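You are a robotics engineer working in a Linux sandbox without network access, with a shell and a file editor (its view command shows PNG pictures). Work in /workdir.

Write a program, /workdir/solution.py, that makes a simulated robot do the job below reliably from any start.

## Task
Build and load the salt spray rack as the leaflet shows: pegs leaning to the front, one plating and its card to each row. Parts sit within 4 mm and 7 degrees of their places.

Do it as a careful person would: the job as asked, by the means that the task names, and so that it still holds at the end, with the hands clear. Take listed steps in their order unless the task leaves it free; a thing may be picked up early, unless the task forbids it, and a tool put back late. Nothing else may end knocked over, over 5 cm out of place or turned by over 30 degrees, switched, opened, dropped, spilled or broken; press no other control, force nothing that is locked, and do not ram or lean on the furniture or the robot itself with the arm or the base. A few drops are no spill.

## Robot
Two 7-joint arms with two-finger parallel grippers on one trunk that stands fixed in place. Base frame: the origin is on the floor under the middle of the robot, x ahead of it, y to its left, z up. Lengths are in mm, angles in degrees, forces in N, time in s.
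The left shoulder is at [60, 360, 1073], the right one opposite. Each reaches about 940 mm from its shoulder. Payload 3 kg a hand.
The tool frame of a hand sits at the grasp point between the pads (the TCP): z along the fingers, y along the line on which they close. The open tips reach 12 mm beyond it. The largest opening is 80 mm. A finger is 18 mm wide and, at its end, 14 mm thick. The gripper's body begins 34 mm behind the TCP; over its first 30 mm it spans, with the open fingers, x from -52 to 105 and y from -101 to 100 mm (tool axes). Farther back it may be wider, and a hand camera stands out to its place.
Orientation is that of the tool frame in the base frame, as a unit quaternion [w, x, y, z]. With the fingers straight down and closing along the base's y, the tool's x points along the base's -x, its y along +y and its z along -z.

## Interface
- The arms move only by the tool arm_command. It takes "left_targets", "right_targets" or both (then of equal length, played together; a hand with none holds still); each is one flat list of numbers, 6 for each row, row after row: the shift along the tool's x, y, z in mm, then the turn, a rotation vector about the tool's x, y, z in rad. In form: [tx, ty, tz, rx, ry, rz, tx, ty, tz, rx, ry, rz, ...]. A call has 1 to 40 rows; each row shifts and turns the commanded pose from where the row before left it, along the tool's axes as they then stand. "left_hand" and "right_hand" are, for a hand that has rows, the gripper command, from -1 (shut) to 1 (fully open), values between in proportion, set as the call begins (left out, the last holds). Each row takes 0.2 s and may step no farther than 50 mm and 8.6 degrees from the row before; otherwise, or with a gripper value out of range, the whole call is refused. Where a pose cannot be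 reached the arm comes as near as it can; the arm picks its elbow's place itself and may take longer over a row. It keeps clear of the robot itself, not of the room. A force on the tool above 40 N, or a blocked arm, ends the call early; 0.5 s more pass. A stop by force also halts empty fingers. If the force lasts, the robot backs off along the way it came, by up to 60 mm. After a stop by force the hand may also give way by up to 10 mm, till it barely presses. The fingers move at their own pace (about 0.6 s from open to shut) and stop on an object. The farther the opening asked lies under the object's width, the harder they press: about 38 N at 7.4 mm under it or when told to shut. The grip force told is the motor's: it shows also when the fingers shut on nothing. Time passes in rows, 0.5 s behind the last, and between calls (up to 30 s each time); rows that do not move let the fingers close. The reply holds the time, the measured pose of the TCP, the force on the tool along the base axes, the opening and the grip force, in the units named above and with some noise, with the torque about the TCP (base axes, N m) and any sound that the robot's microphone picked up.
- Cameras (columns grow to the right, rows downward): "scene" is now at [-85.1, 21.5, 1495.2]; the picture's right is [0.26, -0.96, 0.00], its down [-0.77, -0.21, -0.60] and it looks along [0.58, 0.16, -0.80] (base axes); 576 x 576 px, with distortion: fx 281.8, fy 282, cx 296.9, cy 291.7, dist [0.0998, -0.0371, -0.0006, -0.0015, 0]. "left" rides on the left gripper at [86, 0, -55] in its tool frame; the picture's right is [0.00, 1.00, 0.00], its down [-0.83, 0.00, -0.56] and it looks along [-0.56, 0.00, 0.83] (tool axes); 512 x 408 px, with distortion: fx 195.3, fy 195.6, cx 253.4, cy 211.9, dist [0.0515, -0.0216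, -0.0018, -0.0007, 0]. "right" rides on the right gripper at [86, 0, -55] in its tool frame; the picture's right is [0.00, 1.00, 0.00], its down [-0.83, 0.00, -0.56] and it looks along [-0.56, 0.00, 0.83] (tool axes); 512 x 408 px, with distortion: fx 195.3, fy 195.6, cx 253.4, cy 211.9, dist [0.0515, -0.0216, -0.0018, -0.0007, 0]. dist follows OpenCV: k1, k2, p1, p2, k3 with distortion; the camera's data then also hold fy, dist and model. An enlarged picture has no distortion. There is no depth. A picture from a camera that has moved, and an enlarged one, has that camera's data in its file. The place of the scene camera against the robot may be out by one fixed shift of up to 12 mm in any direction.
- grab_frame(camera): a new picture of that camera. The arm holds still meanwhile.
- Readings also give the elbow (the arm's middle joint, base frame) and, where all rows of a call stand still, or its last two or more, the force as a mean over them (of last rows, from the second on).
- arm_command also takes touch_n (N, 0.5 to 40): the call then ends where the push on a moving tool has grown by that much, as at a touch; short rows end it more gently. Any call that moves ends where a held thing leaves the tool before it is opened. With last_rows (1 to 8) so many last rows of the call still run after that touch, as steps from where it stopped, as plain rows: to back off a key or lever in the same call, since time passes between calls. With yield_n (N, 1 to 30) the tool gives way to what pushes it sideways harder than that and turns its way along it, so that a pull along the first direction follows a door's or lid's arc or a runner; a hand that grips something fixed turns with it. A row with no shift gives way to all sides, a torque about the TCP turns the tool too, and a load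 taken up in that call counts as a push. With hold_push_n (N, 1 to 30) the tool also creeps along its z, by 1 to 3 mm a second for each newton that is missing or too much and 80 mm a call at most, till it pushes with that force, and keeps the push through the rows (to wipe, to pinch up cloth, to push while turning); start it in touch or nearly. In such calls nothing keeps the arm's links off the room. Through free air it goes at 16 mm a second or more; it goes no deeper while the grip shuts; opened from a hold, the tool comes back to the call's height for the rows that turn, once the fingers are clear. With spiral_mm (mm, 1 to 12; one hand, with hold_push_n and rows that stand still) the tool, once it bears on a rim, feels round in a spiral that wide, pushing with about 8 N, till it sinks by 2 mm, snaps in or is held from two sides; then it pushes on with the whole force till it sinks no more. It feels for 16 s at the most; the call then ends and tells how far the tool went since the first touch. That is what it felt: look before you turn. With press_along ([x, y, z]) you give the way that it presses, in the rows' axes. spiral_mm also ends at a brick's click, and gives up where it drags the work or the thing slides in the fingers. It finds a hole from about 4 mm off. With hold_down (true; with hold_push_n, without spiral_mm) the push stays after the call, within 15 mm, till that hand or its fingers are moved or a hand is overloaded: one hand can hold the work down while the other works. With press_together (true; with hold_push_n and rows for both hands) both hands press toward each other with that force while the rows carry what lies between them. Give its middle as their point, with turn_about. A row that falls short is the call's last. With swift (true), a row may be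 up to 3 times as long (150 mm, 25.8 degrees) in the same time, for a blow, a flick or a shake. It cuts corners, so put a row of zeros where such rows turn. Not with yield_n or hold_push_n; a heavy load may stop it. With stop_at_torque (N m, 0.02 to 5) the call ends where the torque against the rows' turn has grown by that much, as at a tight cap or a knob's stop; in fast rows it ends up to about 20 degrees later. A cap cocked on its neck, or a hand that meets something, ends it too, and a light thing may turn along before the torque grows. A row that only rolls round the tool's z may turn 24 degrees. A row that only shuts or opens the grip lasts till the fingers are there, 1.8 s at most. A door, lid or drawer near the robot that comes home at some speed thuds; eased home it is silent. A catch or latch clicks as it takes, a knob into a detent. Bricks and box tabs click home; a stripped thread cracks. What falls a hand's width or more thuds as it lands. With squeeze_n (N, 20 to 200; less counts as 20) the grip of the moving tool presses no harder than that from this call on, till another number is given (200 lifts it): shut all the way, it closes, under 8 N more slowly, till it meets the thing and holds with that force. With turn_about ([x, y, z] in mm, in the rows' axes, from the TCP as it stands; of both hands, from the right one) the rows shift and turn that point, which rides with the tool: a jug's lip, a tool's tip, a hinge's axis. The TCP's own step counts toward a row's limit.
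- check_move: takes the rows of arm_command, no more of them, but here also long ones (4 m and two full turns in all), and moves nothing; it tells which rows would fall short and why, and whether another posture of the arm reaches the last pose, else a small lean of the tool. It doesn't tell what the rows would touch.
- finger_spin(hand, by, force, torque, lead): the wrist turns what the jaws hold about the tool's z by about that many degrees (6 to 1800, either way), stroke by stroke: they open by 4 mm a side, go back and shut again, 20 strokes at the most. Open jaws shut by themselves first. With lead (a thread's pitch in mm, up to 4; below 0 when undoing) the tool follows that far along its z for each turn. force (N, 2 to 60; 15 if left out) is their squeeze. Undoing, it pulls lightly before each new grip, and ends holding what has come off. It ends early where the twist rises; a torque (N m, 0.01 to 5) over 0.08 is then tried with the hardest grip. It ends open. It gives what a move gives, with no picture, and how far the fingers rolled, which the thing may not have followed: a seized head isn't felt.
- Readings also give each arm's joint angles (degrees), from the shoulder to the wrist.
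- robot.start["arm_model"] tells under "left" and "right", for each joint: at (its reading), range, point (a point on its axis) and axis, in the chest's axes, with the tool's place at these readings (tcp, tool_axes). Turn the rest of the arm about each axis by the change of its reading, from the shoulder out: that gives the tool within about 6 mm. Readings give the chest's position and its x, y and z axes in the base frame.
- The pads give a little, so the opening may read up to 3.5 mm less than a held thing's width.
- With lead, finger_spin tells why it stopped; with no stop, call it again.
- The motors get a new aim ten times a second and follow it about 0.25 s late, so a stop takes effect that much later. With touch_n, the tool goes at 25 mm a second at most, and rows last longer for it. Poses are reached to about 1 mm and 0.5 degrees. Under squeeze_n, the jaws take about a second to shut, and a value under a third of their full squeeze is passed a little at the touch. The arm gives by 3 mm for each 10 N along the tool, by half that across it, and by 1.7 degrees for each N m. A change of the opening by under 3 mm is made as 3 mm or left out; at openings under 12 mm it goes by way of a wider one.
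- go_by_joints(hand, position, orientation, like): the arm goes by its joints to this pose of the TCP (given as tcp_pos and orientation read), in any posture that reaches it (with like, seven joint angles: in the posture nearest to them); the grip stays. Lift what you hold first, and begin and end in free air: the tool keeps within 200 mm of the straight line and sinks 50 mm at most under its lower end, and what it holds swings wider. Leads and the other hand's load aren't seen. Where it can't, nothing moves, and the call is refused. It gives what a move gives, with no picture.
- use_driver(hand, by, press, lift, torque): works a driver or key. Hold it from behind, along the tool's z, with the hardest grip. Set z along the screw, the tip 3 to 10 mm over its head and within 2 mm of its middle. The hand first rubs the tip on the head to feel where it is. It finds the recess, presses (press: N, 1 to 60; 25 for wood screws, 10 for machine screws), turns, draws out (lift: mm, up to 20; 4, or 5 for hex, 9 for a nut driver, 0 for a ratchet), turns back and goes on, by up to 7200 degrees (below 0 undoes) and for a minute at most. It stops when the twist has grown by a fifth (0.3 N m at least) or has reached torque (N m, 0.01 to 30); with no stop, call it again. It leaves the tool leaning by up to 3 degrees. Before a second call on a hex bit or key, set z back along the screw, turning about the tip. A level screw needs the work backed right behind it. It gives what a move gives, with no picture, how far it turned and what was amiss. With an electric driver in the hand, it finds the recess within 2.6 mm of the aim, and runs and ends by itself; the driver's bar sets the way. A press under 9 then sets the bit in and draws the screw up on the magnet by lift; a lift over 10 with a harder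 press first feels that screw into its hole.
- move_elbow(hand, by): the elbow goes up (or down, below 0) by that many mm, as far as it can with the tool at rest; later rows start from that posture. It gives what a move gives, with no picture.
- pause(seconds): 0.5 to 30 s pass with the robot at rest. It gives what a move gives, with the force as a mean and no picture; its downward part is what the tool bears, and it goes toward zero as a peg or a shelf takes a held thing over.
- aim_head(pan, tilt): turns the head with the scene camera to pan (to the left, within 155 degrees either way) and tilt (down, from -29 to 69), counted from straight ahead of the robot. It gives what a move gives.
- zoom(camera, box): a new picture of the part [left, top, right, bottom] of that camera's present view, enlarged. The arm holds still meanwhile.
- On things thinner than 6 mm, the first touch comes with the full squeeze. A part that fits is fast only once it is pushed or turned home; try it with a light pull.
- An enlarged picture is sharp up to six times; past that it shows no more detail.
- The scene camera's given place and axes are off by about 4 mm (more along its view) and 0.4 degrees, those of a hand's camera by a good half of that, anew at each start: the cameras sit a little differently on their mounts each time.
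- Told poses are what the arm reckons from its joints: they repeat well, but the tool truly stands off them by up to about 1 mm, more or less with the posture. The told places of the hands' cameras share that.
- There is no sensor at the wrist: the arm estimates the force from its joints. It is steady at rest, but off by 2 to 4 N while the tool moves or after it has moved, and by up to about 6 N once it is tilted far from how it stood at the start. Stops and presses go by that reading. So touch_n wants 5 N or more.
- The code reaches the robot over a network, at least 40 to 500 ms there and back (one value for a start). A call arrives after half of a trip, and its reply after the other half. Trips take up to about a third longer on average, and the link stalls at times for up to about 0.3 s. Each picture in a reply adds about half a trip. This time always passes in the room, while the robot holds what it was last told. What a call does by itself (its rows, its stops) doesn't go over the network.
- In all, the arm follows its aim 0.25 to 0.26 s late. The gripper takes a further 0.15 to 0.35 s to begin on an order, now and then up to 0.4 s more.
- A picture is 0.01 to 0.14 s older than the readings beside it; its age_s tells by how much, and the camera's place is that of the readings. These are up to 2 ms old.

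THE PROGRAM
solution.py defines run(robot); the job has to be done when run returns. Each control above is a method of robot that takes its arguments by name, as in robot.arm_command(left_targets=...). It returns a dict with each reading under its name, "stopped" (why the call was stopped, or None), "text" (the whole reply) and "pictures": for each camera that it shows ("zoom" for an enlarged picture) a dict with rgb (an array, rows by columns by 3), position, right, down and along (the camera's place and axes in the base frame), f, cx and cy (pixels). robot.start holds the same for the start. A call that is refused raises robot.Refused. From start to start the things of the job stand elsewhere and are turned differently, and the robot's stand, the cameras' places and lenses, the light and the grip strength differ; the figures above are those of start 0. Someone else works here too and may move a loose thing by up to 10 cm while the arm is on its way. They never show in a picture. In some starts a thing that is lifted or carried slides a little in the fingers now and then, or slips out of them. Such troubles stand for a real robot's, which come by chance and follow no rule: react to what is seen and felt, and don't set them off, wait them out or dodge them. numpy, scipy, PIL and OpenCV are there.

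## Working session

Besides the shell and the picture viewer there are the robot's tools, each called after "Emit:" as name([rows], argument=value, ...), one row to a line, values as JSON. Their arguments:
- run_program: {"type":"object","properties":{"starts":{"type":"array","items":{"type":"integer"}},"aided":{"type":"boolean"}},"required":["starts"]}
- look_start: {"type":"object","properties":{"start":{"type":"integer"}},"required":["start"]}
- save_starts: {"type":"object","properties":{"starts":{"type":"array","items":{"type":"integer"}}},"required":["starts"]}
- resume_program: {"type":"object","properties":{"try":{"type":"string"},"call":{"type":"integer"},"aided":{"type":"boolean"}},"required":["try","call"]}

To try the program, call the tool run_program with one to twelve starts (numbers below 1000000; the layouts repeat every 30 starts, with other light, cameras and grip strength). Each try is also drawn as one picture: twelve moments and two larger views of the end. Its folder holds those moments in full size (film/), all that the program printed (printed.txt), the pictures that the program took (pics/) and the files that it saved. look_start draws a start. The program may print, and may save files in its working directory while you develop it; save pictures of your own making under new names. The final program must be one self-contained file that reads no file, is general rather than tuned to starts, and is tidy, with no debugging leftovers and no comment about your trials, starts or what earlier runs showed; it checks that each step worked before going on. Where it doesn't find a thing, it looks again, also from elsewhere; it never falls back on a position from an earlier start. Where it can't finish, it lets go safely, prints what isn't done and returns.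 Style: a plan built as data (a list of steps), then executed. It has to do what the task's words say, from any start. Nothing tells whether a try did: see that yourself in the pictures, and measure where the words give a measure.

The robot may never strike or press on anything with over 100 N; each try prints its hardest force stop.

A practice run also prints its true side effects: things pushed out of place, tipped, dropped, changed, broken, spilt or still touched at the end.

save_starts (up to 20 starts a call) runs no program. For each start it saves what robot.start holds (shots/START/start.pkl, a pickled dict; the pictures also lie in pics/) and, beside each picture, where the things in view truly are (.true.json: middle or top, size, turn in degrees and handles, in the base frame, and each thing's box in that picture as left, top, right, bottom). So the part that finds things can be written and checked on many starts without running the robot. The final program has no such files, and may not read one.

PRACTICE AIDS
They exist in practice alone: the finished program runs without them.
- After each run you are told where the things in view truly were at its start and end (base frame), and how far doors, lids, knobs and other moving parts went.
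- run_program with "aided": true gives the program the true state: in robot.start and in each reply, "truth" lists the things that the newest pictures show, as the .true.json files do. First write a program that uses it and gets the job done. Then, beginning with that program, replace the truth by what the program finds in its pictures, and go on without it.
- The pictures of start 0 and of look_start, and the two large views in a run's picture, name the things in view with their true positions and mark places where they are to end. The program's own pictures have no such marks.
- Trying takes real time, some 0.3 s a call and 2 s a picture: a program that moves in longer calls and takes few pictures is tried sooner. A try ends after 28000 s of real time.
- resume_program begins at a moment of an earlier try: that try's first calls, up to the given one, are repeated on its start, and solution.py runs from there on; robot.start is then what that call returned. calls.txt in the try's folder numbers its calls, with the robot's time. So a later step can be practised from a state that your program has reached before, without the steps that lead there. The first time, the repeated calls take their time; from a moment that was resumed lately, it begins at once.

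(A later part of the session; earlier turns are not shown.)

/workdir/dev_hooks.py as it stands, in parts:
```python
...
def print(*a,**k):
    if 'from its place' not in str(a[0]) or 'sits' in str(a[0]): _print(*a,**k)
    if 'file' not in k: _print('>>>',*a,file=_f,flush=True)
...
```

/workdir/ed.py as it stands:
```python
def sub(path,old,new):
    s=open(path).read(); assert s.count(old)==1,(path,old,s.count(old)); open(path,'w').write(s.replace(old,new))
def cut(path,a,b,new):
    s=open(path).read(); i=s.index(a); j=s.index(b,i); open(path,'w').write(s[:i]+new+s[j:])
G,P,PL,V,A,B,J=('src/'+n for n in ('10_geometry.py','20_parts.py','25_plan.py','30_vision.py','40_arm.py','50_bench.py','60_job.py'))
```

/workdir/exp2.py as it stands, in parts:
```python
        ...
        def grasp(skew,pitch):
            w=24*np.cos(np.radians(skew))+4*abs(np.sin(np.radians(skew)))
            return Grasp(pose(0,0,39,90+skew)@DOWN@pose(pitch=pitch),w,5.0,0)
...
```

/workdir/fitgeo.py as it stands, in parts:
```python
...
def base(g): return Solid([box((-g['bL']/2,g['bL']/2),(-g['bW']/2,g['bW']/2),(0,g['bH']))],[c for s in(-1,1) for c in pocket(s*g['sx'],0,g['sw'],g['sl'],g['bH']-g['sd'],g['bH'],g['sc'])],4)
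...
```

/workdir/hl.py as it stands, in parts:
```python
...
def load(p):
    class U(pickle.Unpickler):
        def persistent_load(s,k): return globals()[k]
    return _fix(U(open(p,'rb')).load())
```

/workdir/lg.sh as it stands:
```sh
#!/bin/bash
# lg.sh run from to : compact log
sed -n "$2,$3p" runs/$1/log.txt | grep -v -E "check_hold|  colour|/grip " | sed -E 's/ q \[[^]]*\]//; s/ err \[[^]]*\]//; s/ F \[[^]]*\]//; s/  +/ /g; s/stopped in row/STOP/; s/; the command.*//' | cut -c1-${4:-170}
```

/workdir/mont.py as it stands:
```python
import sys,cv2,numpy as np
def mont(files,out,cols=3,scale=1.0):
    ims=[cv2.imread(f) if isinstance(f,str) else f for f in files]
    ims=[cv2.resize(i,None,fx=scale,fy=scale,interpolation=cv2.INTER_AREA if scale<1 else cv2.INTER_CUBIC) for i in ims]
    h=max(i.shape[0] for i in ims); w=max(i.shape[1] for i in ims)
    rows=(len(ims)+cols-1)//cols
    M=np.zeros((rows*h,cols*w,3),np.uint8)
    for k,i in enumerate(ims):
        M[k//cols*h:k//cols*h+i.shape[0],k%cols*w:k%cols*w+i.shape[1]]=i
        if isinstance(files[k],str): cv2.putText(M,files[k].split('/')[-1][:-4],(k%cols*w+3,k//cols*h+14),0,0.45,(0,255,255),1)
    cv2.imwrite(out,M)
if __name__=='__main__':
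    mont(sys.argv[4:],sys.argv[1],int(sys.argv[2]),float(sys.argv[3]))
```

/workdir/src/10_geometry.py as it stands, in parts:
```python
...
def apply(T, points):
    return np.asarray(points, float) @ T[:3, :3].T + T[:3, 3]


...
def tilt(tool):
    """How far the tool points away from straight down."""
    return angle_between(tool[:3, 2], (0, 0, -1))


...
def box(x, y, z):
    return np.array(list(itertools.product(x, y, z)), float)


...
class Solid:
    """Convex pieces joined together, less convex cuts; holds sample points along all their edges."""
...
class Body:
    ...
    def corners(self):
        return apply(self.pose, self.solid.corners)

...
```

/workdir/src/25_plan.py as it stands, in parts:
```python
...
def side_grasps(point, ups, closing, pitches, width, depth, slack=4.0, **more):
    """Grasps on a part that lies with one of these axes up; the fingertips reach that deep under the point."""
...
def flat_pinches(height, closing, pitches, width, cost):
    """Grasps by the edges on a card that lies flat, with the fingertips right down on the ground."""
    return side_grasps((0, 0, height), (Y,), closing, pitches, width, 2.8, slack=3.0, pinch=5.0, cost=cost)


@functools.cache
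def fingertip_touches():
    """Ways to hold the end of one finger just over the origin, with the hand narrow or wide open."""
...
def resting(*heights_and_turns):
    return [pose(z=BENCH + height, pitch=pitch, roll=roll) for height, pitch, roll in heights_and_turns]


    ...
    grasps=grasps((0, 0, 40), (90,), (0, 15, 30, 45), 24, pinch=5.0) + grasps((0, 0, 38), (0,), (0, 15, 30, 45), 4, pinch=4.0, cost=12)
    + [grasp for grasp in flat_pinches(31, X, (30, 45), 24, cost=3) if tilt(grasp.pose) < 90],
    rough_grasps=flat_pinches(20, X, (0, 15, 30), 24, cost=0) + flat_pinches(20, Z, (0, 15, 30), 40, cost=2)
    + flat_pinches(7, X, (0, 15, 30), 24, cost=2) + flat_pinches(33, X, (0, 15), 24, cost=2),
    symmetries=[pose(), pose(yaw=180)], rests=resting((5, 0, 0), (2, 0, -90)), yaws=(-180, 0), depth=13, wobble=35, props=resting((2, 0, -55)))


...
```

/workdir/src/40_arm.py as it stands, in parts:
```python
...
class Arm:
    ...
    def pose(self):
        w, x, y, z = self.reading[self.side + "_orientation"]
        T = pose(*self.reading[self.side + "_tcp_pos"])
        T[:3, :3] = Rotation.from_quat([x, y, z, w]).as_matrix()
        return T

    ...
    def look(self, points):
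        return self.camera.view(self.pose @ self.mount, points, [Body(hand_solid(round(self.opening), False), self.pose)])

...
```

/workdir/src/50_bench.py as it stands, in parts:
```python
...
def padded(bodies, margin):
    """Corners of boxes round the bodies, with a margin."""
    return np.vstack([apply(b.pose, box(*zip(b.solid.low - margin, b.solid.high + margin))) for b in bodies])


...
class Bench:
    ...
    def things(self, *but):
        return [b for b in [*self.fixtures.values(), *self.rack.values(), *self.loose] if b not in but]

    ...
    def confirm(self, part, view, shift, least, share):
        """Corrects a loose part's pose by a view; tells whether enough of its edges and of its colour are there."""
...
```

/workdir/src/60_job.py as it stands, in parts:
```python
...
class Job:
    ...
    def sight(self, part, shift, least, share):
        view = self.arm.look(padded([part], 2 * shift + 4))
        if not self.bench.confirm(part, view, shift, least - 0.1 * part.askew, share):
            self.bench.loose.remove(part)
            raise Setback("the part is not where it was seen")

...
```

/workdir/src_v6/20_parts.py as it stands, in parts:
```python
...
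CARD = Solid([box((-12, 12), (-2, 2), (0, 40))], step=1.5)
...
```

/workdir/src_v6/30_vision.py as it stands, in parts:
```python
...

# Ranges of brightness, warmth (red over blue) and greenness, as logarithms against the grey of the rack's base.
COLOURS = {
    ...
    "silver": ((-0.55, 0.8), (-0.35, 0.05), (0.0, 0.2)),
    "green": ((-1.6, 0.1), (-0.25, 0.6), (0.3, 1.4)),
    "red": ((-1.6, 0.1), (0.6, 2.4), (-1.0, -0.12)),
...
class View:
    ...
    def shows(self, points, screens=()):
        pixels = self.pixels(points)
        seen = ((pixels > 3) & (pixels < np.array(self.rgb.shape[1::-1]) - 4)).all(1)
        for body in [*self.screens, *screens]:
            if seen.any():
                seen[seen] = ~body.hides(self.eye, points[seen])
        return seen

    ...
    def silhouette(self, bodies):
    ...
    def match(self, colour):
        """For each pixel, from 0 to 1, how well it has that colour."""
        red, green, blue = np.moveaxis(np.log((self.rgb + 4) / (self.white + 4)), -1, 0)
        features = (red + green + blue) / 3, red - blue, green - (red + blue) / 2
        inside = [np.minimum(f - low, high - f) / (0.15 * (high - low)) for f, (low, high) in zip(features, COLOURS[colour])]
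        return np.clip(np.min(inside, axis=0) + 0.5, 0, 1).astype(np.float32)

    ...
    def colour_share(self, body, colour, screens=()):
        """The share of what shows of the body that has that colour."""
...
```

Emit:
resume_program(try="031_start57", call=1125)

```text
start 57: the program ran to its end; ended at 1825 s after 10 calls; force stops 0; side effects: sr card1 is still touched; picture: runs/036_start57/film.png
truly, at the start (base frame, mm): grey rack base middle [594.0, 248.0, 761.0], turned -82.0 degrees; stepped rack end middle [439.0, 328.0, 790.0], turned 4.0 degrees; stepped rack end middle [434.0, 154.0, 790.0], turned 4.0 degrees; peg bar middle [567.0, 455.0, 768.0], turned 3.0 degrees; silver test nut middle [541.0, -11.0, 768.0], turned -89.0 degrees; silver test nut middle [491.0, -12.0, 768.0], turned -89.0 degrees; silver test nut middle [492.0, -108.0, 768.0], turned -89.0 degrees; silver test nut middle [591.0, -10.0, 768.0], turned -89.0 degrees; blue lot card middle [766.0, -148.0, 775.0], turned -91.0 degrees; peg bar middle [575.0, 518.0, 768.0], turned 0.0 degrees; gold test nut middle [592.0, -106.0, 768.0], turned -89.0 degrees; gold test nut middle [542.0, -107.0, 768.0], turned -89.0 degrees; gold test nut middle [641.0, -58.0, 768.0], turned -89.0 degrees; gold test nut middle [591.0, -58.0, 768.0], turned -89.0 degrees; red lot card middle [768.0, -48.0, 775.0], turned -91.0 degrees; peg bar middle [632.0, 594.0, 768.0], turned -13.0 degrees
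truly, at the end (base frame, mm): grey rack base middle [594.0, 248.0, 761.0], turned -82.0 degrees; stepped rack end middle [609.0, 144.0, 800.0], turned -82.0 degrees; stepped rack end middle [579.0, 352.0, 800.0], turned -82.0 degrees; peg bar middle [643.0, 256.0, 846.0], turned -82.0 degrees; silver test nut middle [529.0, 317.0, 818.0], turned -141.0 degrees; silver test nut middle [534.0, 279.0, 818.0], turned -141.0 degrees; silver test nut middle [540.0, 241.0, 818.0], turned -82.0 degrees; silver test nut middle [546.0, 204.0, 819.0], turned 157.0 degrees; blue lot card middle [785.0, -146.0, 775.0], turned -70.0 degrees; peg bar middle [544.0, 242.0, 806.0], turned -82.0 degrees; gold test nut middle [594.0, 211.0, 839.0], turned -82.0 degrees; gold test nut middle [589.0, 249.0, 839.0], turned -82.0 degrees; gold test nut middle [578.0, 324.0, 839.0], turned -82.0 degrees; gold test nut middle [583.0, 287.0, 838.0], turned -82.0 degrees; red lot card middle [333.0, 703.0, 1111.0], turned -50.0 degrees; peg bar middle [593.0, 249.0, 826.0], turned -82.0 degrees
False 1813.5 [137, 52, -122, 138, -139, -21, 2] [469.0, 174.0, 1110.9] [-53.9, 157.1, 1302.0] None
True 1815.1 [136, 36, -121, 135, -136, -21, -1] [483.2, 162.2, 1080.3] [-0.1, 203.1, 1352.9] None
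False 1815.1 [136, 36, -121, 135, -136, -21, -1] [483.2, 162.2, 1080.3] [-0.1, 203.1, 1352.9] None
True 1816.7 [134, 20, -121, 133, -133, -22, -4] [493.6, 148.9, 1050.0] [63.0, 261.1, 1384.1] None
False 1816.7 [134, 20, -121, 133, -133, -22, -4] [493.6, 148.9, 1050.0] [63.0, 261.1, 1384.1] None
True 1818.7 [104, 7, -100, 132, -116, -6, 0] [590.7, 226.1, 1027.6] [133.0, 315.8, 1388.1] None
False 1818.7 [104, 7, -100, 132, -116, -6, 0] [590.7, 226.1, 1027.6] [133.0, 315.8, 1388.1] None
True 1820.8 [70, -3, -78, 132, -93, 7, -1] [646.8, 370.2, 1058.8] [136.0, 386.9, 1389.0] None
True 1825.3 [-49, -22, -2, 133, -1, 69, -11] [329.7, 699.8, 1129.8] [29.1, 330.0, 1397.0] None
```

```bash
cd /workdir && n=$(grep -n "green card: practice drop" runs/031_start57/log.txt | cut -d: -f1); ./lg.sh 031_start57 $n $((n+75)) 150 | grep -v -E "costs|travel/go"
```

```text
>>> green card: practice drop
1222s l see_through/recover/feel 3 [710.9 79.9 874.8] w 48.6 0.1 
1224s l raise_elbow [710.7 79.5 874.9] elbow [311.0, 313.9, 1277.0] [301.8, 291.1, 1281.1] 
 fit#369 review card [-3.9 3.7 0.3 -0. -0. 3.6] sup 0.97 f 368
 fit#370 review card [-1.3 1.5 -0. 0. 0. -2.2] sup 0.93 f 368
 hunt#371 card green [] 4.3s
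 fit#372 review card [-1.8 -1.5 0. 0. -0. 1.5] sup 0.70 f 266
 fit#373 review card [-1.9 -1.2 0.1 0. -0. 1.9] sup 0.63 f 266
 hunt#374 card green ['0.87[695.9 66.5 752. 129.6 0. -90. ]'] 6.2s
1269s l raise_elbow [675.4 45.2 915.6] elbow [318.1, 320.9, 1270.0] [294.0, 274.2, 1284.9] 
 hunt#375 card green ['0.81[694.8 67.2 753.3 129.9 0.1 -90. ]'] 2.5s
 to_seat None 0.2s
 to_take left [ 679.5 54.4 765.4 -140.1 30. -179.9] tilt 30 w 24.0 cramp 4.5 3.1s
 fit#376 sight card [-0.4 -0.4 -0.1 -0. 0. -0. ] sup 0.67 f 980
>>> green card: the part is not where it was seen
1284s l raise_elbow [654.5 33.8 822.1] elbow [216.9, 125.0, 1237.0] [242.0, 156.1, 1252.1] 
 hunt#377 card green ['0.87[695.2 67.3 753.1 129.9 0. -90. ]'] 3.4s
1307s l raise_elbow [682.6 66.4 894.3] elbow [299.2, 318.0, 1292.0] [290.0, 298.9, 1297.0] 
 hunt#378 card green ['0.77[694.8 67.1 753.9 129.8 -0. -90. ]'] 2.7s
 to_seat None 0.2s
 to_take left [ 679.5 54.3 766. -140.2 30. 180. ] tilt 30 w 24.0 cramp 4.4 2.9s
 fit#379 sight card [-0.4 -0.5 -1. -0. 0. -0.1] sup 0.67 f 980
1325s l take/seize/feel 14 [679.1 53.3 766.2] w 30.8 0.0 
 fit#380 sight card [0. 0. 0. 0. 0. 0.] sup 0.00 f 980
>>> green card: the part is not where it was seen
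1328s l see_through/recover/feel 3 [678.6 53.7 805.6] w 30.8 0.0 
1329s l raise_elbow [678.9 53.9 805.8] elbow [239.0, 131.0, 1222.0] [261.2, 161.0, 1236.1] 
 hunt#381 card green ['0.88[695. 67. 753.6 130. 0. -90. ]'] 3.6s
1353s l raise_elbow [682.8 67.2 894.3] elbow [300.0, 321.0, 1291.0] [290.9, 300.0, 1296.2] 
 hunt#382 card green ['0.76[694.9 67.1 754.1 129.8 -0. -90. ]'] 2.7s
 to_seat None 0.2s
 to_take left [ 679.5 54.3 766.2 -140.2 30. 180. ] tilt 30 w 24.0 cramp 4.3 2.7s
 fit#383 sight card [-0.4 -0.3 -1. -0. 0. -0. ] sup 0.67 f 980
1372s l take/seize/feel 15 [679.1 54.2 765.3] w 30.6 0.0 
 fit#384 sight card [0. 0. 0. 0. 0. 0.] sup 0.00 f 980
>>> green card: the part is not where it was seen
1374s l see_through/recover/feel 3 [679.2 54.1 804.9] w 30.6 0.1 
1376s l raise_elbow [679.2 54.5 804.6] elbow [242.0, 135.1, 1223.8] [269.0, 171.0, 1239.0] 
```

```bash
cd /workdir && n=$(grep -n "green card: practice drop" runs/030_start59/log.txt | head -1| cut -d: -f1); ./lg.sh 030_start59 $n $((n+45)) 150 | grep -v -E "costs|travel/go|elbow";  n=$(grep -n "green card: practice drop" runs/030_start58/log.txt | head -1| cut -d: -f1); ./lg.sh 030_start58 $n $((n+55)) 150 | grep -v -E "costs|travel/go|elbow"; python3 mont.py /tmp/m.png 3 0.8 runs/031_start57/f376.jpg runs/031_start57/f379.jpg runs/031_start57/f380.jpg
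```

```text
>>> green card: practice drop
 fit#331 review card [-3.8 -0.8 0.2 0. -0.1 -0.8] sup 0.92 f 317
 fit#332 review card [ 0.4 -1.8 0.2 0. -0. 2. ] sup 0.69 f 317
 hunt#333 card green ['0.45[ 572.3 -122.1 773.9 67.7 -0. 0. ]'] 2.8s
 fit#334 review card [ 4.8 -0.4 0.5 -0. 0. -3.8] sup 0.90 f 241
 fit#335 review card [ 3.8 -2.8 0.7 0. 0. -5.4] sup 0.82 f 241
 hunt#336 card green ['0.58[ 583. -115. 751.7 -18.1 -0. -90. ]'] 4.2s
 hunt#337 card green ['0.52[ 574.9 -106.7 772.7 75.4 -0. -0. ]'] 2.5s
 detect stand wood 4 ['0.84[ 674.6 -145.3 750.1 -81.6 -0. 0.1]'] 0.2s
 detect tray white 4 ['0.72[493. -86.3 750.5 -2.5 0.1 -0.1]'] 0.4s
 detect card green 4 ['0.53[ 564.8 -102.5 755. -73.7 0. 0. ]'] 0.4s
 to_seat left [ 564.8 -102.5 793. 106.3 -0. 180. ] tilt 0 w 4.0 cramp 0.0 -> [586.4 125. 887. 92.2 0. 180. ] tilt 0 w 4.0 cramp 0.0 0.6s
 fit#338 sight card [-3.5 -1.9 0.2 0. -0. -3.7] sup 0.18 f 964
>>> green card: the part is not where it was seen
 hunt#339 card green ['0.55A[ 572.3 -112.4 766.8 -43.9 -5.1 -116.7]'] 4.1s
 hunt#340 card green ['0.50[ 574.2 -105.5 770.6 -106.4 0. -0. ]'] 2.6s
 fit#341 review card [-0.4 -2. 0.1 -0. 0. -0.8] sup 0.54 f 266
 fit#342 review card [-2.8 2. -0.5 0. -0. 3.8] sup 0.60 f 266
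 hunt#343 card green ['0.55[ 572.9 -109.3 774.7 -108.5 0. 0.1]'] 3.0s
>>> green card: practice drop
 fit#315 review card [-5.3 1.1 -0.7 0. -0. 3. ] sup 0.97 f 368
 fit#316 review card [-1.4 -0.8 -0.5 0. -0. 2.7] sup 0.84 f 368
 hunt#317 nut silver [] 0.5s
 truth [([414.0, -59.0, 758.0], 106.0, 90)]
 hunt#318 card green [] 1.8s
 fit#319 review card [ 0.3 -1.3 0.2 -0. 0. -3.1] sup 0.59 f 254
 fit#320 review card [-0.5 0.4 -0.1 -0. -0. 0.3] sup 0.75 f 254
 hunt#321 nut silver ['0.77A[413.9 -59.4 758.2 -73.4 -1.4 85. ]'] 6.0s
 truth [([414.0, -59.0, 758.0], 106.0, 90)]
 hunt#322 card green ['0.66[541.7 -52.2 772.2 94.1 -0. -0. ]'] 3.2s
 hunt#323 nut silver ['0.86[414.2 -59.4 758.9 106.1 0. 90. ]'] 2.8s
 truth [([414.0, -59.0, 758.0], 106.0, 90)]
 hunt#324 card green [] 0.2s
 hunt#325 card green ['0.60[541.8 -52.1 769.9 93. -0. -0.1]'] 1.1s
 to_seat right [ 541.8 -52.1 789.9 -177. 0.1 180. ] tilt 0 w 24.0 cramp 7.0 -> [483. 67.5 889. 176.9 0. 180. ] tilt 0 w 24.0 cramp 5.2 1.4s
 fit#326 sight card [-0.1 0.1 0.2 0. -0.1 -0.4] sup 0.81 f 980
>>> green card: the part is not where it was seen
1210s r see_through/recover/feel 3 [541.9 -52.3 895.5] w 30.8 0.1 
 hunt#327 card green ['0.65A[542.2 -51.9 770.2 92.9 0.3 -1.5]'] 1.9s
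 hunt#328 card green ['0.68[541.7 -52.1 770.4 92.9 -0. -0.1]'] 1.3s
 to_seat right [ 541.7 -52.1 790.4 -177.1 0.1 180. ] tilt 0 w 24.0 cramp 6.6 -> [483. 67.5 889. 176.9 0. 180. ] tilt 0 w 24.0 cramp 5.2 1.2s
 fit#329 sight card [ 0.1 -0. 0. 0. -0.1 -0.2] sup 0.82 f 980
>>> green card: the part is not where it was seen
1255s r see_through/recover/feel 3 [542.4 -52.5 896.1] w 31.4 0.0 
```

View /tmp/m.png

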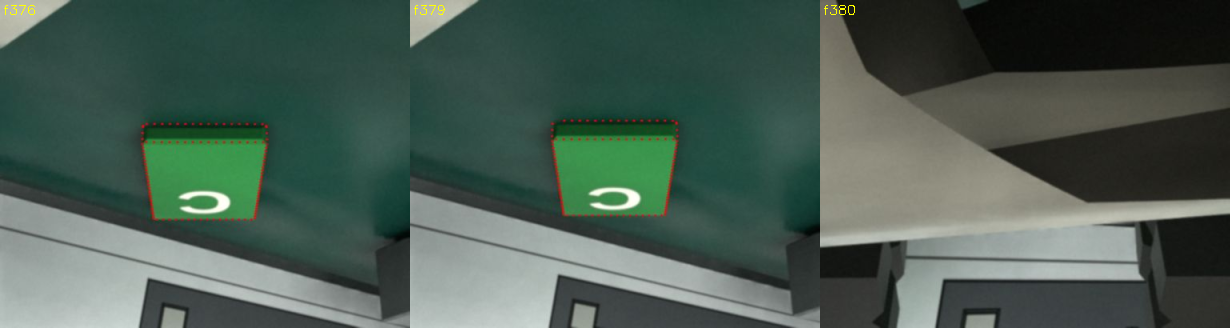

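```bash
cd /workdir && grep -A1 "fit#326\|fit#329" runs/030_start58/log.txt; python3 mont.py /tmp/m.png 2 0.75 runs/030_start58/f325.jpg runs/030_start58/f326.jpg runs/030_start59/f333.jpg runs/030_start59/f338.jpg runs/030_start59/f339.jpg runs/030_start59/f340.jpg
```

```text
  fit#326 sight card [-0.1  0.1  0.2  0.  -0.1 -0.4] sup 0.81 f 980
  colour green 0.17
--
  fit#329 sight card [ 0.1 -0.   0.   0.  -0.1 -0.2] sup 0.82 f 980
  colour green 0.23
```

View /tmp/m.png

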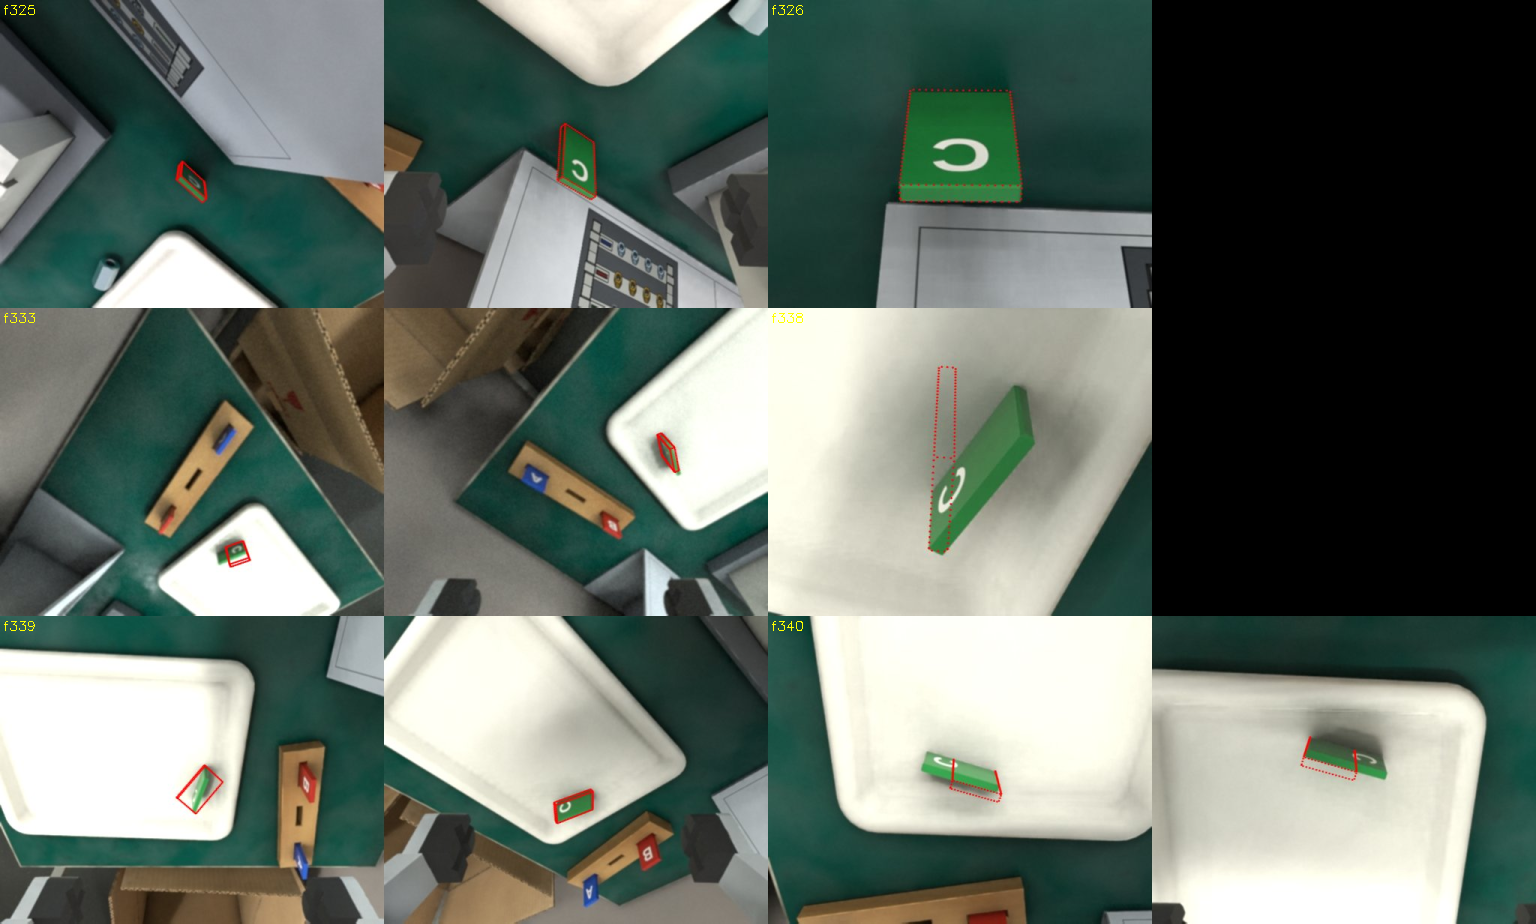

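```bash
cd /workdir && cat hl.py t9.py; cat > /tmp/t.py <<'E'
exec(open('hl.py').read())
import glob,re
np.set_printoptions(precision=2,suppress=True)
for f in sorted(glob.glob('runs/03[01]_start*/log.txt')):
    for l in open(f):
        m=re.match(r"  hunt#(\d+) card (\w+) \['([\d.]+)A?\[([^\]]*)\]",l)
        if m and float(m[3])>0.59:
            v=np.array(m[4].split(),float); views,*_=load(f.replace('log.txt',f'h{int(m[1]):03d}.pkl'))
            T=pose(*v)@pose(z=-20); b=Body(CARD,T)
            for view in views:
                mk=ndimage.binary_erosion(view.silhouette([b]),iterations=2)
                if mk.sum()<30: continue
                r,g,bl=np.log((view.rgb[mk]+4)/(view.white+4)).T
                sh=view.colour_share(b,m[2])
                if sh<0.7: print(f[5:-8],m[1],m[2],m[3],np.median([(r+g+bl)/3,r-bl,g-(r+bl)/2],axis=1),'%.2f'%sh)
E
python3 /tmp/t.py | awk '!s[$1$3$5$6$7]++' | head -70
```

```text
# loads a hunt dump
import pickle,glob,sys
__name__='x'
exec(''.join(open(f).read() for f in sorted(glob.glob('src/*.py'))))
np.set_printoptions(precision=2,suppress=True,linewidth=200)
def _fix(o):
    if isinstance(o,dict) and '_class' in o:
        c=globals()[o['_class']]; x=c.__new__(c); x.__dict__.update({k:_fix(v) for k,v in o.items() if k!='_class'})
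        if c is View: x.rgb=x.rgb.astype(np.float32); x.heed=np.ones(x.rgb.shape[:2],np.float32)
        return x
    if isinstance(o,(list,tuple)): return type(o)(_fix(v) for v in o)
    return o
def load(p):
    class U(pickle.Unpickler):
        def persistent_load(s,k): return globals()[k]
    return _fix(U(open(p,'rb')).load())
exec(open('hl.py').read())
import time
prev=[]
for f in sys.argv[1:]:
    views,area,kind,colour,count,known,tr=load(f); t=time.time()
    r=hunt(views,area,kind,colour,count,known,prev); prev=[p for q,p in r]
    print(f,[(round(q,2),p.askew,p.centre,round(angle_between(p.pose[:3,2],(0,0,1)))) for q,p in r],tr,round(time.time()-t,1))
030_start13 328 green 0.67 [-0.5  -0.27  0.77] 0.37
030_start13 328 green 0.67 [-0.43 -0.24  0.71] 0.38
030_start13 329 green 0.67 [-0.64 -0.24  0.78] 0.52
030_start13 329 green 0.67 [-0.93 -0.44  0.97] 0.26
030_start20 396 blue 0.70 [-0.27 -0.68 -0.07] 0.57
030_start20 399 blue 0.60 [-0.52 -0.39 -0.05] 0.41
030_start20 399 blue 0.60 [-0.32 -0.71 -0.09] 0.61
030_start20 401 blue 0.62 [-0.16  0.09  0.  ] 0.16
030_start20 404 blue 0.65 [-0.03  0.09  0.  ] 0.33
030_start20 410 blue 0.69 [-0.65 -0.61 -0.09] 0.64
030_start20 410 blue 0.69 [0.08 0.08 0.  ] 0.16
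030_start20 415 blue 0.64 [-0.13 -0.38 -0.09] 0.40
030_start20 418 blue 0.61 [-0.75 -0.55 -0.08] 0.53
030_start20 421 blue 0.62 [-0.3  -0.69 -0.09] 0.56
030_start20 421 blue 0.62 [-0.4  -0.82 -0.1 ] 0.52
030_start20 434 blue 0.63 [-0.35 -0.77 -0.11] 0.63
030_start20 434 blue 0.63 [-0.12  0.08 -0.  ] 0.25
030_start20 437 blue 0.73 [-0.28 -0.69 -0.12] 0.66
030_start20 437 blue 0.73 [-0.16 -0.58 -0.11] 0.60
030_start20 443 blue 0.64 [-0.24 -0.5  -0.09] 0.44
030_start20 443 blue 0.64 [-0.61 -0.41 -0.09] 0.46
030_start20 474 blue 0.66 [-0.15 -0.4  -0.06] 0.39
030_start20 474 blue 0.66 [-0.15 -1.06 -0.08] 0.69
030_start20 497 blue 0.65 [-0.02  0.08  0.  ] 0.31
030_start20 497 blue 0.65 [-0.46 -0.86 -0.1 ] 0.68
030_start20 503 blue 0.63 [-0.64 -0.5  -0.09] 0.43
030_start20 503 blue 0.63 [-0.24 -0.57 -0.09] 0.47
030_start20 504 blue 0.61 [-0.39 -0.68 -0.09] 0.61
030_start20 504 blue 0.61 [-0.26 -0.54 -0.06] 0.66
030_start20 514 blue 0.64 [-0.24 -0.48 -0.09] 0.43
030_start20 521 blue 0.65 [-0.7  -0.59 -0.07] 0.56
030_start20 525 blue 0.67 [-0.52 -0.77 -0.1 ] 0.60
030_start20 537 blue 0.61 [-0.32 -0.32 -0.07] 0.45
030_start20 537 blue 0.61 [-0.13 -0.6  -0.1 ] 0.51
030_start20 540 blue 0.61 [0.02 0.09 0.01] 0.19
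030_start20 544 blue 0.61 [-0.39 -0.65 -0.09] 0.57
030_start20 544 blue 0.61 [-0.2  -0.54 -0.08] 0.68
030_start57 305 red 0.93 [-0.45  1.28 -0.48] 0.61
030_start57 307 red 0.94 [-0.45  1.25 -0.46] 0.57
030_start57 309 red 0.94 [-0.43  1.23 -0.46] 0.56
030_start57 450 red 0.97 [-0.05  0.18 -0.03] 0.45
030_start57 452 red 0.97 [-0.02  0.18 -0.03] 0.45
030_start57 454 red 0.97 [-0.14  0.34 -0.1 ] 0.48
030_start58 322 green 0.66 [-0.51 -0.21  0.68] 0.49
030_start58 322 green 0.66 [-1.02 -0.32  0.85] 0.35
030_start58 325 green 0.60 [-0.92 -0.25  0.65] 0.25
030_start58 325 green 0.60 [-1.04 -0.44  0.96] 0.22
030_start58 327 green 0.65 [-1.03 -0.34  0.83] 0.38
030_start58 327 green 0.65 [-1.24 -0.43  0.97] 0.28
030_start58 328 green 0.68 [-0.98 -0.42  0.91] 0.33
030_start58 330 green 0.68 [-0.92 -0.33  0.81] 0.34
030_start58 330 green 0.68 [-1.16 -0.42  0.96] 0.27
030_start58 331 green 0.64 [-1.11 -0.28  0.67] 0.18
030_start58 331 green 0.64 [-1.05 -0.43  0.91] 0.31
030_start58 333 green 0.66 [-0.92 -0.34  0.82] 0.35
030_start58 333 green 0.66 [-1.25 -0.42  0.97] 0.25
030_start58 334 green 0.67 [-0.95 -0.25  0.65] 0.27
030_start58 334 green 0.67 [-1.08 -0.43  0.93] 0.31
030_start58 336 green 0.67 [-0.98 -0.36  0.83] 0.34
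030_start58 337 green 0.65 [-1.   -0.25  0.69] 0.27
030_start58 337 green 0.65 [-0.99 -0.42  0.92] 0.33
030_start58 339 green 0.66 [-0.96 -0.34  0.81] 0.35
030_start58 339 green 0.66 [-1.23 -0.42  0.97] 0.26
030_start58 340 green 0.63 [-1.   -0.26  0.64] 0.23
030_start58 340 green 0.63 [-1.03 -0.43  0.92] 0.32
030_start58 344 green 0.67 [-0.85 -0.26  0.65] 0.26
030_start58 344 green 0.67 [-0.83 -0.35  0.82] 0.34
030_start58 350 green 0.71 [-0.41 -0.2   0.68] 0.49
030_start58 350 green 0.71 [-0.43 -0.24  0.7 ] 0.26
030_start58 351 green 0.62 [-0.88 -0.24  0.66] 0.33
```

```bash
cd /workdir && cat > /tmp/t.py <<'E'
exec(open('hl.py').read())
import glob,re
np.set_printoptions(precision=2,suppress=True)
F=lambda p,w:(lambda r,g,b:np.c_[(r+g+b)/3,r-b,g-(r+b)/2,g-b])(*np.log((p+4)/(w+4)).T)
for d in sorted(glob.glob('runs/029_start*')+glob.glob('runs/03[01]_start*')):
    C=[];Bn=[]
    for f in sorted(glob.glob(d+'/h*.pkl'))[:14]:
        try: views,area,kind,colour,count,known,tr=load(f)
        except Exception as e: continue
        for v in views:
            m=ndimage.binary_erosion(v.match('bench')>0.8,iterations=4); Bn.append(F(v.rgb[m][::20],v.white))
            for b in known:
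                if b.colour=='green' and v.shows(b.corners[1::2],[k for k in known if k is not b]).all():
                    up=Body(Solid([box((-10,10),(-2,2),(14,38))]),b.pose); mk=v.silhouette([up])
                    p=F(v.rgb[mk],v.white); p=p[p[:,2]>0.45]
                    if len(p)>20: C.append(np.median(p,0))
    if Bn:
        Bn=np.vstack(Bn); print(d[5:],'bench g-b',np.percentile(Bn[:,3],[1,50,99,99.9]),'warm',np.percentile(Bn[:,1],[1,50,99]),'card',*( [np.min(C,0),np.max(C,0)] if C else []))
E
python3 /tmp/t.py
```

```text
029_start43 bench g-b [0.11 0.15 0.18 0.19] warm [-1.05 -0.52 -0.26] card
029_start44 bench g-b [0.11 0.14 0.19 0.23] warm [-1.02 -0.51 -0.27] card [-0.56  0.01  0.64  0.68] [-0.43  0.04  0.73  0.73]
029_start45 bench g-b [0.11 0.15 0.19 0.21] warm [-1.09 -0.51 -0.26] card [-0.73 -0.12  0.74  0.7 ] [-0.7  -0.03  0.75  0.72]
029_start46 bench g-b [0.1  0.15 0.21 0.23] warm [-1.03 -0.57 -0.28] card [-0.68 -0.1   0.78  0.74] [-0.68 -0.1   0.78  0.74]
029_start47 bench g-b [0.1  0.15 0.21 0.25] warm [-1.03 -0.6  -0.33] card
029_start49 bench g-b [0.1  0.15 0.2  0.24] warm [-1.06 -0.58 -0.31] card [-0.95 -0.07  0.51  0.66] [-0.26  0.32  0.79  0.76]
029_start50 bench g-b [0.11 0.15 0.22 0.27] warm [-1.06 -0.53 -0.3 ] card [-0.74 -0.1   0.71  0.67] [-0.63 -0.06  0.78  0.75]
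029_start51 bench g-b [0.11 0.15 0.19 0.21] warm [-1.09 -0.6  -0.31] card [-0.78 -0.1   0.68  0.71] [-0.65  0.11  0.76  0.72]
029_start52 bench g-b [0.1  0.15 0.2  0.22] warm [-1.05 -0.55 -0.32] card
029_start53 bench g-b [0.11 0.15 0.19 0.22] warm [-1.02 -0.52 -0.28] card
029_start54 bench g-b [0.11 0.15 0.19 0.21] warm [-1.05 -0.57 -0.29] card [-0.67 -0.13  0.51  0.47] [-0.23 -0.08  0.81  0.74]
030_start13 bench g-b [0.1  0.14 0.2  0.25] warm [-1.07 -0.54 -0.3 ] card [-0.9  -0.08  0.62  0.61] [-0.35  0.14  0.75  0.71]
030_start20 bench g-b [0.1  0.15 0.19 0.21] warm [-1.07 -0.57 -0.3 ] card [-0.87 -0.11  0.63  0.66] [-0.3   0.16  0.76  0.7 ]
030_start56 bench g-b [0.11 0.14 0.18 0.2 ] warm [-1.07 -0.56 -0.31] card [-0.51 -0.12  0.48  0.44] [-0.27 -0.08  0.62  0.55]
030_start57 bench g-b [0.1  0.15 0.19 0.22] warm [-1.06 -0.59 -0.32] card [-0.79 -0.17  0.53  0.61] [-0.48  0.15  0.81  0.73]
030_start58 bench g-b [0.11 0.15 0.18 0.2 ] warm [-1.07 -0.56 -0.3 ] card
030_start59 bench g-b [0.09 0.14 0.19 0.23] warm [-1.03 -0.52 -0.28] card [-0.82 -0.15  0.73  0.7 ] [-0.46  0.01  0.8   0.75]
031_start13 bench g-b [0.1  0.14 0.19 0.21] warm [-1.05 -0.53 -0.29] card [-0.84 -0.07  0.55  0.55] [-0.5   0.25  0.76  0.71]
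031_start20 bench g-b [0.11 0.15 0.19 0.2 ] warm [-1.07 -0.59 -0.3 ] card [-0.96 -0.1   0.6   0.63] [-0.42  0.2   0.75  0.72]
031_start57 bench g-b [0.11 0.15 0.2  0.22] warm [-1.08 -0.59 -0.3 ] card [-0.72 -0.11  0.61  0.58] [-0.38 -0.    0.77  0.72]
031_start58 bench g-b [0.11 0.15 0.18 0.2 ] warm [-1.07 -0.55 -0.29] card [-0.87 -0.02  0.6   0.61] [-0.45  0.17  0.67  0.7 ]
```

```bash
cd /workdir && cat > /tmp/e9.py <<'E'
exec(open('ed.py').read())
sub(V,'''# Ranges of brightness, warmth (red over blue) and greenness, as logarithms against the grey of the rack's base.''','''# Ranges of brightness, red over blue, green over both and green over blue, as logarithms against the grey of the rack's base.''')
sub(V,'''"green": ((-1.6, 0.1), (-0.25, 0.6), (0.3, 1.4)),''','''"green": ((-1.7, 0.1), (-0.7, 0.6), (0.3, 1.4), (0.31, 1.1)),''')
sub(V,'''green - (red + blue) / 2
''','''green - (red + blue) / 2, green - blue
''')
sub(PL,'''    + [grasp for grasp in flat_pinches(31, X, (30, 45), 24, cost=3) if tilt(grasp.pose) < 90],''','''    + from_top_end(flat_pinches(31, X, (30, 45), 24, cost=3)) + from_top_end(side_grasps((0, 0, 30), (X, -X), Y, (45,), 4, 5, pinch=4.0, cost=12)),''')
sub(PL,'''rests=resting((5, 0, 0), (2, 0, -90)), yaws=(-180, 0), depth=13, wobble=35, props=resting((2, 0, -55)))''','''rests=resting((5, 0, 0), (2, 0, -90)), yaws=(-180, 0), depth=13, wobble=35,
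    props=resting((2, 0, -55), (13, 90, 0)))''')
sub(PL,'''@functools.cache
def fingertip_touches''','''def from_top_end(grasps):
    return [grasp for grasp in grasps if tilt(grasp.pose) < 90]


@functools.cache
def fingertip_touches''')
sub(J,'''        view = self.arm.look(padded([part], 2 * shift + 4))
        if not self.bench.confirm(''','''        """Corrects a loose part's pose by a close look, unless other things hide it."""
        view = self.arm.look(padded([part], 2 * shift + 4))
        is_hidden = view.shows(apply(part.pose @ pose(z=1), part.solid.points), self.bench.things(part)).mean() < 0.2 and part.solid.size < 100
        if not is_hidden and not self.bench.confirm(''')
E
python3 /tmp/e9.py; n=$(grep -n "black nut 4: practice drop" runs/031_start20/log.txt | cut -d: -f1); ./lg.sh 031_start20 $((n-3)) $((n+40)) 150 | grep -v -E "costs|elbow|review";  n=$(grep -n "blue card: practice drop" runs/031_start20/log.txt | cut -d: -f1); sed -n "$n,$((n+60))p" runs/031_start20/log.txt | grep -v -E "elbow|review|colour|travel/go|/grip"| sed -E 's/ q \[[^]]*\]//; s/  +/ /g; s/stopped in row/STOP/; s/; the command.*//' | cut -c1-170
```

```text
298s l travel/go/go 8 [598.4 -48.5 834.9] w 16.4 31.9 
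300s l take/lift/go 1 [598.5 -48.5 834.8] w 41.6 0.0 
 DROP carry
>>> black nut 4: practice drop
302s l see_through/recover/feel 3 [599.1 -48.8 874.5] w 41.6 0.2 
307s l travel/go/go 22 [ 331.4 701.4 1130.9] w 41.6 0.0 
314s r travel/go/go 16 [ 593.8 -225. 970.5] w 23.8 0.1 
322s r travel/go/go 26 [ 580.4 -210.6 970.7] w 79.8 0.1 
 hunt#136 nut black ['0.43A[ 671. -325.1 802.4 2. -0. 56.4]'] 3.3s
328s r travel/go/go 8 [ 626.4 -132.5 1054.9] w 79.8 0.0 
336s r travel/go/go 32 [ 327.6 -699.6 1128.1] w 79.8 0.1 
344s l travel/go/go 21 [ 592.8 -6.7 1007.9] w 41.6 0.0 
 hunt#146 nut black ['0.62A[589.9 -46.6 756.6 -0.6 -2. 84.4]'] 5.8s
353s l travel/go/go 5 [588.9 -59.4 887.8] w 79.4 0.2 
360s l travel/go/go 22 [ 333.1 700.6 1132.6] w 79.4 0.0 
>>> blue card: practice drop
 hunt#413 card blue [] 0.1s
 truth [([496.0, -44.0, 752.0], -138.0, 90)]
 hunt#415 card blue ['0.82A[ 494.9 -43.9 764.8 -139.9 -0.7 -68.4]'] 2.6s
 truth [([496.0, -44.0, 752.0], -138.0, 90)]
 hunt#416 card blue ['0.89[ 495.8 -42.8 750. -138.6 -0. -90. ]'] 2.6s
 truth [([496.0, -44.0, 752.0], -138.0, 90)]
 costs [28.5 32. 35.9 46. 96.5]
 to_seat right [507.7 -56.3 762.1 -48.6 30. 180. ] tilt 30 w 24.0 cramp 4.7 -> [467.4 62.6 847. -6.1 -60. 180. ] tilt 60 w 24.0 cramp 10.4 2.1s
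 fit#417 sight card [ 0.6 -0.3 2.1 -0.2 -0.2 -0.2] sup 0.83 f 980
1425s r take/seize/feel 14 [512.1 -60.3 774.6] err [ -0.4 -0.5 -11.6 -0.5 0.3 0.1] w 31.1 0.0 F [-1.5, 0.8, 3.8] STOP 14 (right hand): the force on the tool changed by as
>>> blue card: the hand touched something on its way down
1427s r see_through/recover/feel 3 [511.6 -61.4 813.7] err [ 0.9 1.1 0.5 0.4 -0.5 -0.2] w 31.1 0.0 F [-2.2, -0.3, 0.8] 
 costs [29. 33.9 34.1 50. 52.1]
 to_seat right [ 508.1 -56.6 764.3 131.3 -29.7 -180. ] tilt 30 w 24.0 cramp 2.8 -> [ 467.4 62.6 847. 173.9 60. -180. ] tilt 60 w 24.0 cramp 10.4 0.7s
 fit#418 sight card [-0. -1.1 -0.4 -0. 0. 0.2] sup 0.98 f 962
1438s r take/seize/feel 14 [512.4 -61.2 776.3] err [ 1.4 0.8 -13.5 -0.1 0. 0. ] w 31.1 0.5 F [-3.5, -0.1, 1.8] STOP 14 (right hand): the force on the tool passed its limi
>>> blue card: the hand touched something on its way down
1440s r see_through/recover/feel 3 [512.3 -61.2 815.8] err [-0.2 -0.1 0.5 -0.2 -0. -0.1] w 31.1 0.0 F [-2.5, 0.1, -1.1] 
 costs [37.1 39.6 44.4 54.5 79.8]
 to_seat right [ 508.1 -57.6 763.9 131.4 -29.7 -180. ] tilt 30 w 24.0 cramp 13.2 -> [ 467.4 62.6 847. 173.9 60. -180. ] tilt 60 w 24.0 cramp 10.4 0.7s
 fit#419 sight card [ 0.2 -0.1 0. -0. -0. 0. ] sup 0.99 f 958
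1446s r take/seize/feel 13 [513.1 -61.5 777.4] err [ 1.5 1.1 -14.7 0.2 -0.3 0.1] w 31.1 0.1 F [-3.3, 0.9, 6.8] STOP 13 (right hand): the force on the tool changed by as m
>>> blue card: the hand touched something on its way down
1448s r see_through/recover/feel 3 [512.2 -63.5 815.7] err [-1.6 -2. 1. -0.2 -0. -0.1] w 31.1 0.0 F [-3.4, -1.6, 0.3] 
 costs [40.2 45.7 53. 55.1 84.6]
 to_seat right [508.3 -57.7 763.9 -48.6 29.7 180. ] tilt 30 w 24.0 cramp 13.8 -> [467.4 62.6 847. -6.1 -60. 180. ] tilt 60 w 24.0 cramp 10.4 0.7s
 fit#420 sight card [ 0.2 0.6 0.4 -0.2 -0.2 -0.1] sup 0.77 f 980
1458s r take/seize/feel 14 [513.2 -61.3 777.1] err [ -0.8 -0.8 -14.1 -0.4 -0.3 -0.1] w 31.1 0.1 F [-2.8, 1.2, 6.0] STOP 14 (right hand): the force on the tool changed by 
>>> blue card: the hand touched something on its way down
1461s r see_through/recover/feel 3 [512.1 -62.3 815.7] err [ 0.7 1.5 1.2 0.3 -0.1 -0.1] w 31.1 0.0 F [-3.6, 0.1, 0.3] 
 costs [43.2 46. 50.9 61.1 63.3]
 to_seat right [ 508.5 -57.1 764.4 -48.7 29.5 -180. ] tilt 29 w 24.0 cramp 19.8 -> [467.4 62.6 847. -6.1 -60. 180. ] tilt 60 w 24.0 cramp 10.4 0.6s
 fit#421 sight card [ 0.5 0. 0.3 -0.1 -0.1 -0.2] sup 0.71 f 980
1466s r take/seize/feel 13 [513.3 -59.9 777.5] err [ -1.9 -1.5 -13.5 -0.4 0. 0.3] w 31.1 0.1 F [-3.0, 1.3, 6.1] STOP 13 (right hand): the force on the tool changed by as 
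>>> blue card: the hand touched something on its way down
1469s r see_through/recover/feel 3 [512.3 -61.7 815.7] err [ 1.5 1.9 1.2 0.2 -0.1 -0.1] w 31.1 0.1 F [-3.5, -0.1, -0.8] 
 costs [46. 50.9 51.1 59. 69.1]
 to_seat None 0.2s
 costs [26.4 29.3 32.4 35.4 41.2]
 to_take right [508.9 -57.1 764.8 131.1 -29.3 180. ] tilt 29 w 24.0 cramp 19.8 2.0s
```

```bash
cd /workdir && grep -E "detect (tray|stand)" runs/031_start20/log.txt; n=$(grep -n "black nut 4: practice drop" runs/031_start20/log.txt | cut -d: -f1); ./lg.sh 031_start20 $((n+40)) $((n+160)) 150 | grep -E "hunt|>>>|detect"; python3 mont.py /tmp/m.png 2 0.75 runs/031_start20/f416.jpg runs/031_start20/f419.jpg runs/031_start20/f146.jpg runs/031_start20/f147.jpg
```

```text
  detect stand wood 4 ['0.84[ 675.1 -240.8  750.   -95.9   -0.     0.1]'] 0.2s
  detect tray white 4 ['0.70[ 513.1 -173.2  749.9    1.5    0.2   -0. ]'] 0.4s
  detect stand wood 4 ['0.84[ 675.1 -240.8  750.   -95.9   -0.     0.1]'] 0.1s
  detect tray white 4 ['0.70[ 513.1 -173.3  749.9    1.5    0.2   -0. ]'] 0.4s
  detect stand wood 4 ['0.84[ 675.1 -240.8  750.   -95.9   -0.     0.1]'] 0.1s
  detect tray white 4 ['0.69[ 513.1 -173.4  749.9    1.5    0.2   -0. ]'] 0.3s
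 hunt#147 nut black ['0.59[590.9 -47.6 758.4 1.1 -2. 84.4]'] 4.0s
 detect stand wood 4 ['0.84[ 675.1 -240.8 750. -95.9 -0. 0.1]'] 0.1s
 detect tray white 4 ['0.70[ 513.1 -173.3 749.9 1.5 0.2 -0. ]'] 0.4s
 detect nut black 4 ['0.45[ 585.6 -341.4 753.1 33.2 -0. 0. ]'] 0.2s
 hunt#148 nut black ['0.23[ 559. -347.3 759.5 -90.6 -0. 90. ]'] 3.2s
 hunt#160 nut black ['0.59A[590. -49.3 758.3 -0.6 -1.7 91.2]'] 6.1s
 hunt#161 nut black ['0.62[591.6 -47.9 760.3 -0.3 -0. 90. ]'] 3.4s
 hunt#162 nut black ['0.54A[498.9 55.3 787.7 177.4 -22.8 88.3]'] 9.0s
 hunt#163 nut black ['0.46A[506.2 52.8 819.5 173.9 -29.4 89.6]'] 5.4s
 hunt#164 nut black ['0.38A[522.7 216.1 817.5 1.9 -35.9 82.3]'] 2.2s
 hunt#165 nut black ['0.45A[378.4 379.8 814.6 -25.9 -3. 4.9]'] 1.6s
 hunt#166 nut black ['0.42A[372.8 597.8 804.8 -0.2 2.6 90.5]'] 1.4s
>>> black nut 4: no such part is in sight
 hunt#170 nut black ['0.38A[ 686.4 -342.7 786. 173.5 5.9 93.9]'] 3.3s
 hunt#171 nut black ['0.63A[511.3 192.3 784.7 15. -24. 44.5]'] 2.6s
 hunt#172 nut black ['0.44A[524.1 214.7 817.7 -8.1 -2.1 87.9]'] 3.1s
 detect stand wood 4 ['0.84[ 675.1 -240.8 750. -95.9 -0. 0.1]'] 0.1s
 detect tray white 4 ['0.69[ 513.1 -173.4 749.9 1.5 0.2 -0. ]'] 0.3s
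 detect nut black 4 ['0.45[ 587.7 -341.9 753.1 34. -0. 0. ]'] 0.2s
 hunt#173 nut black ['0.32A[ 647.3 -363.1 819.4 -173.3 -3.6 2.1]'] 3.5s
 hunt#185 nut black ['0.42[596. -46.2 768.9 96.8 -0. -0. ]'] 5.3s
 hunt#186 nut black ['0.52A[495.8 60.8 816.9 170. 7. 88.7]'] 4.0s
 hunt#187 nut black ['0.38A[509.4 57.9 826.1 173.9 -4.3 89.7]'] 2.6s
```

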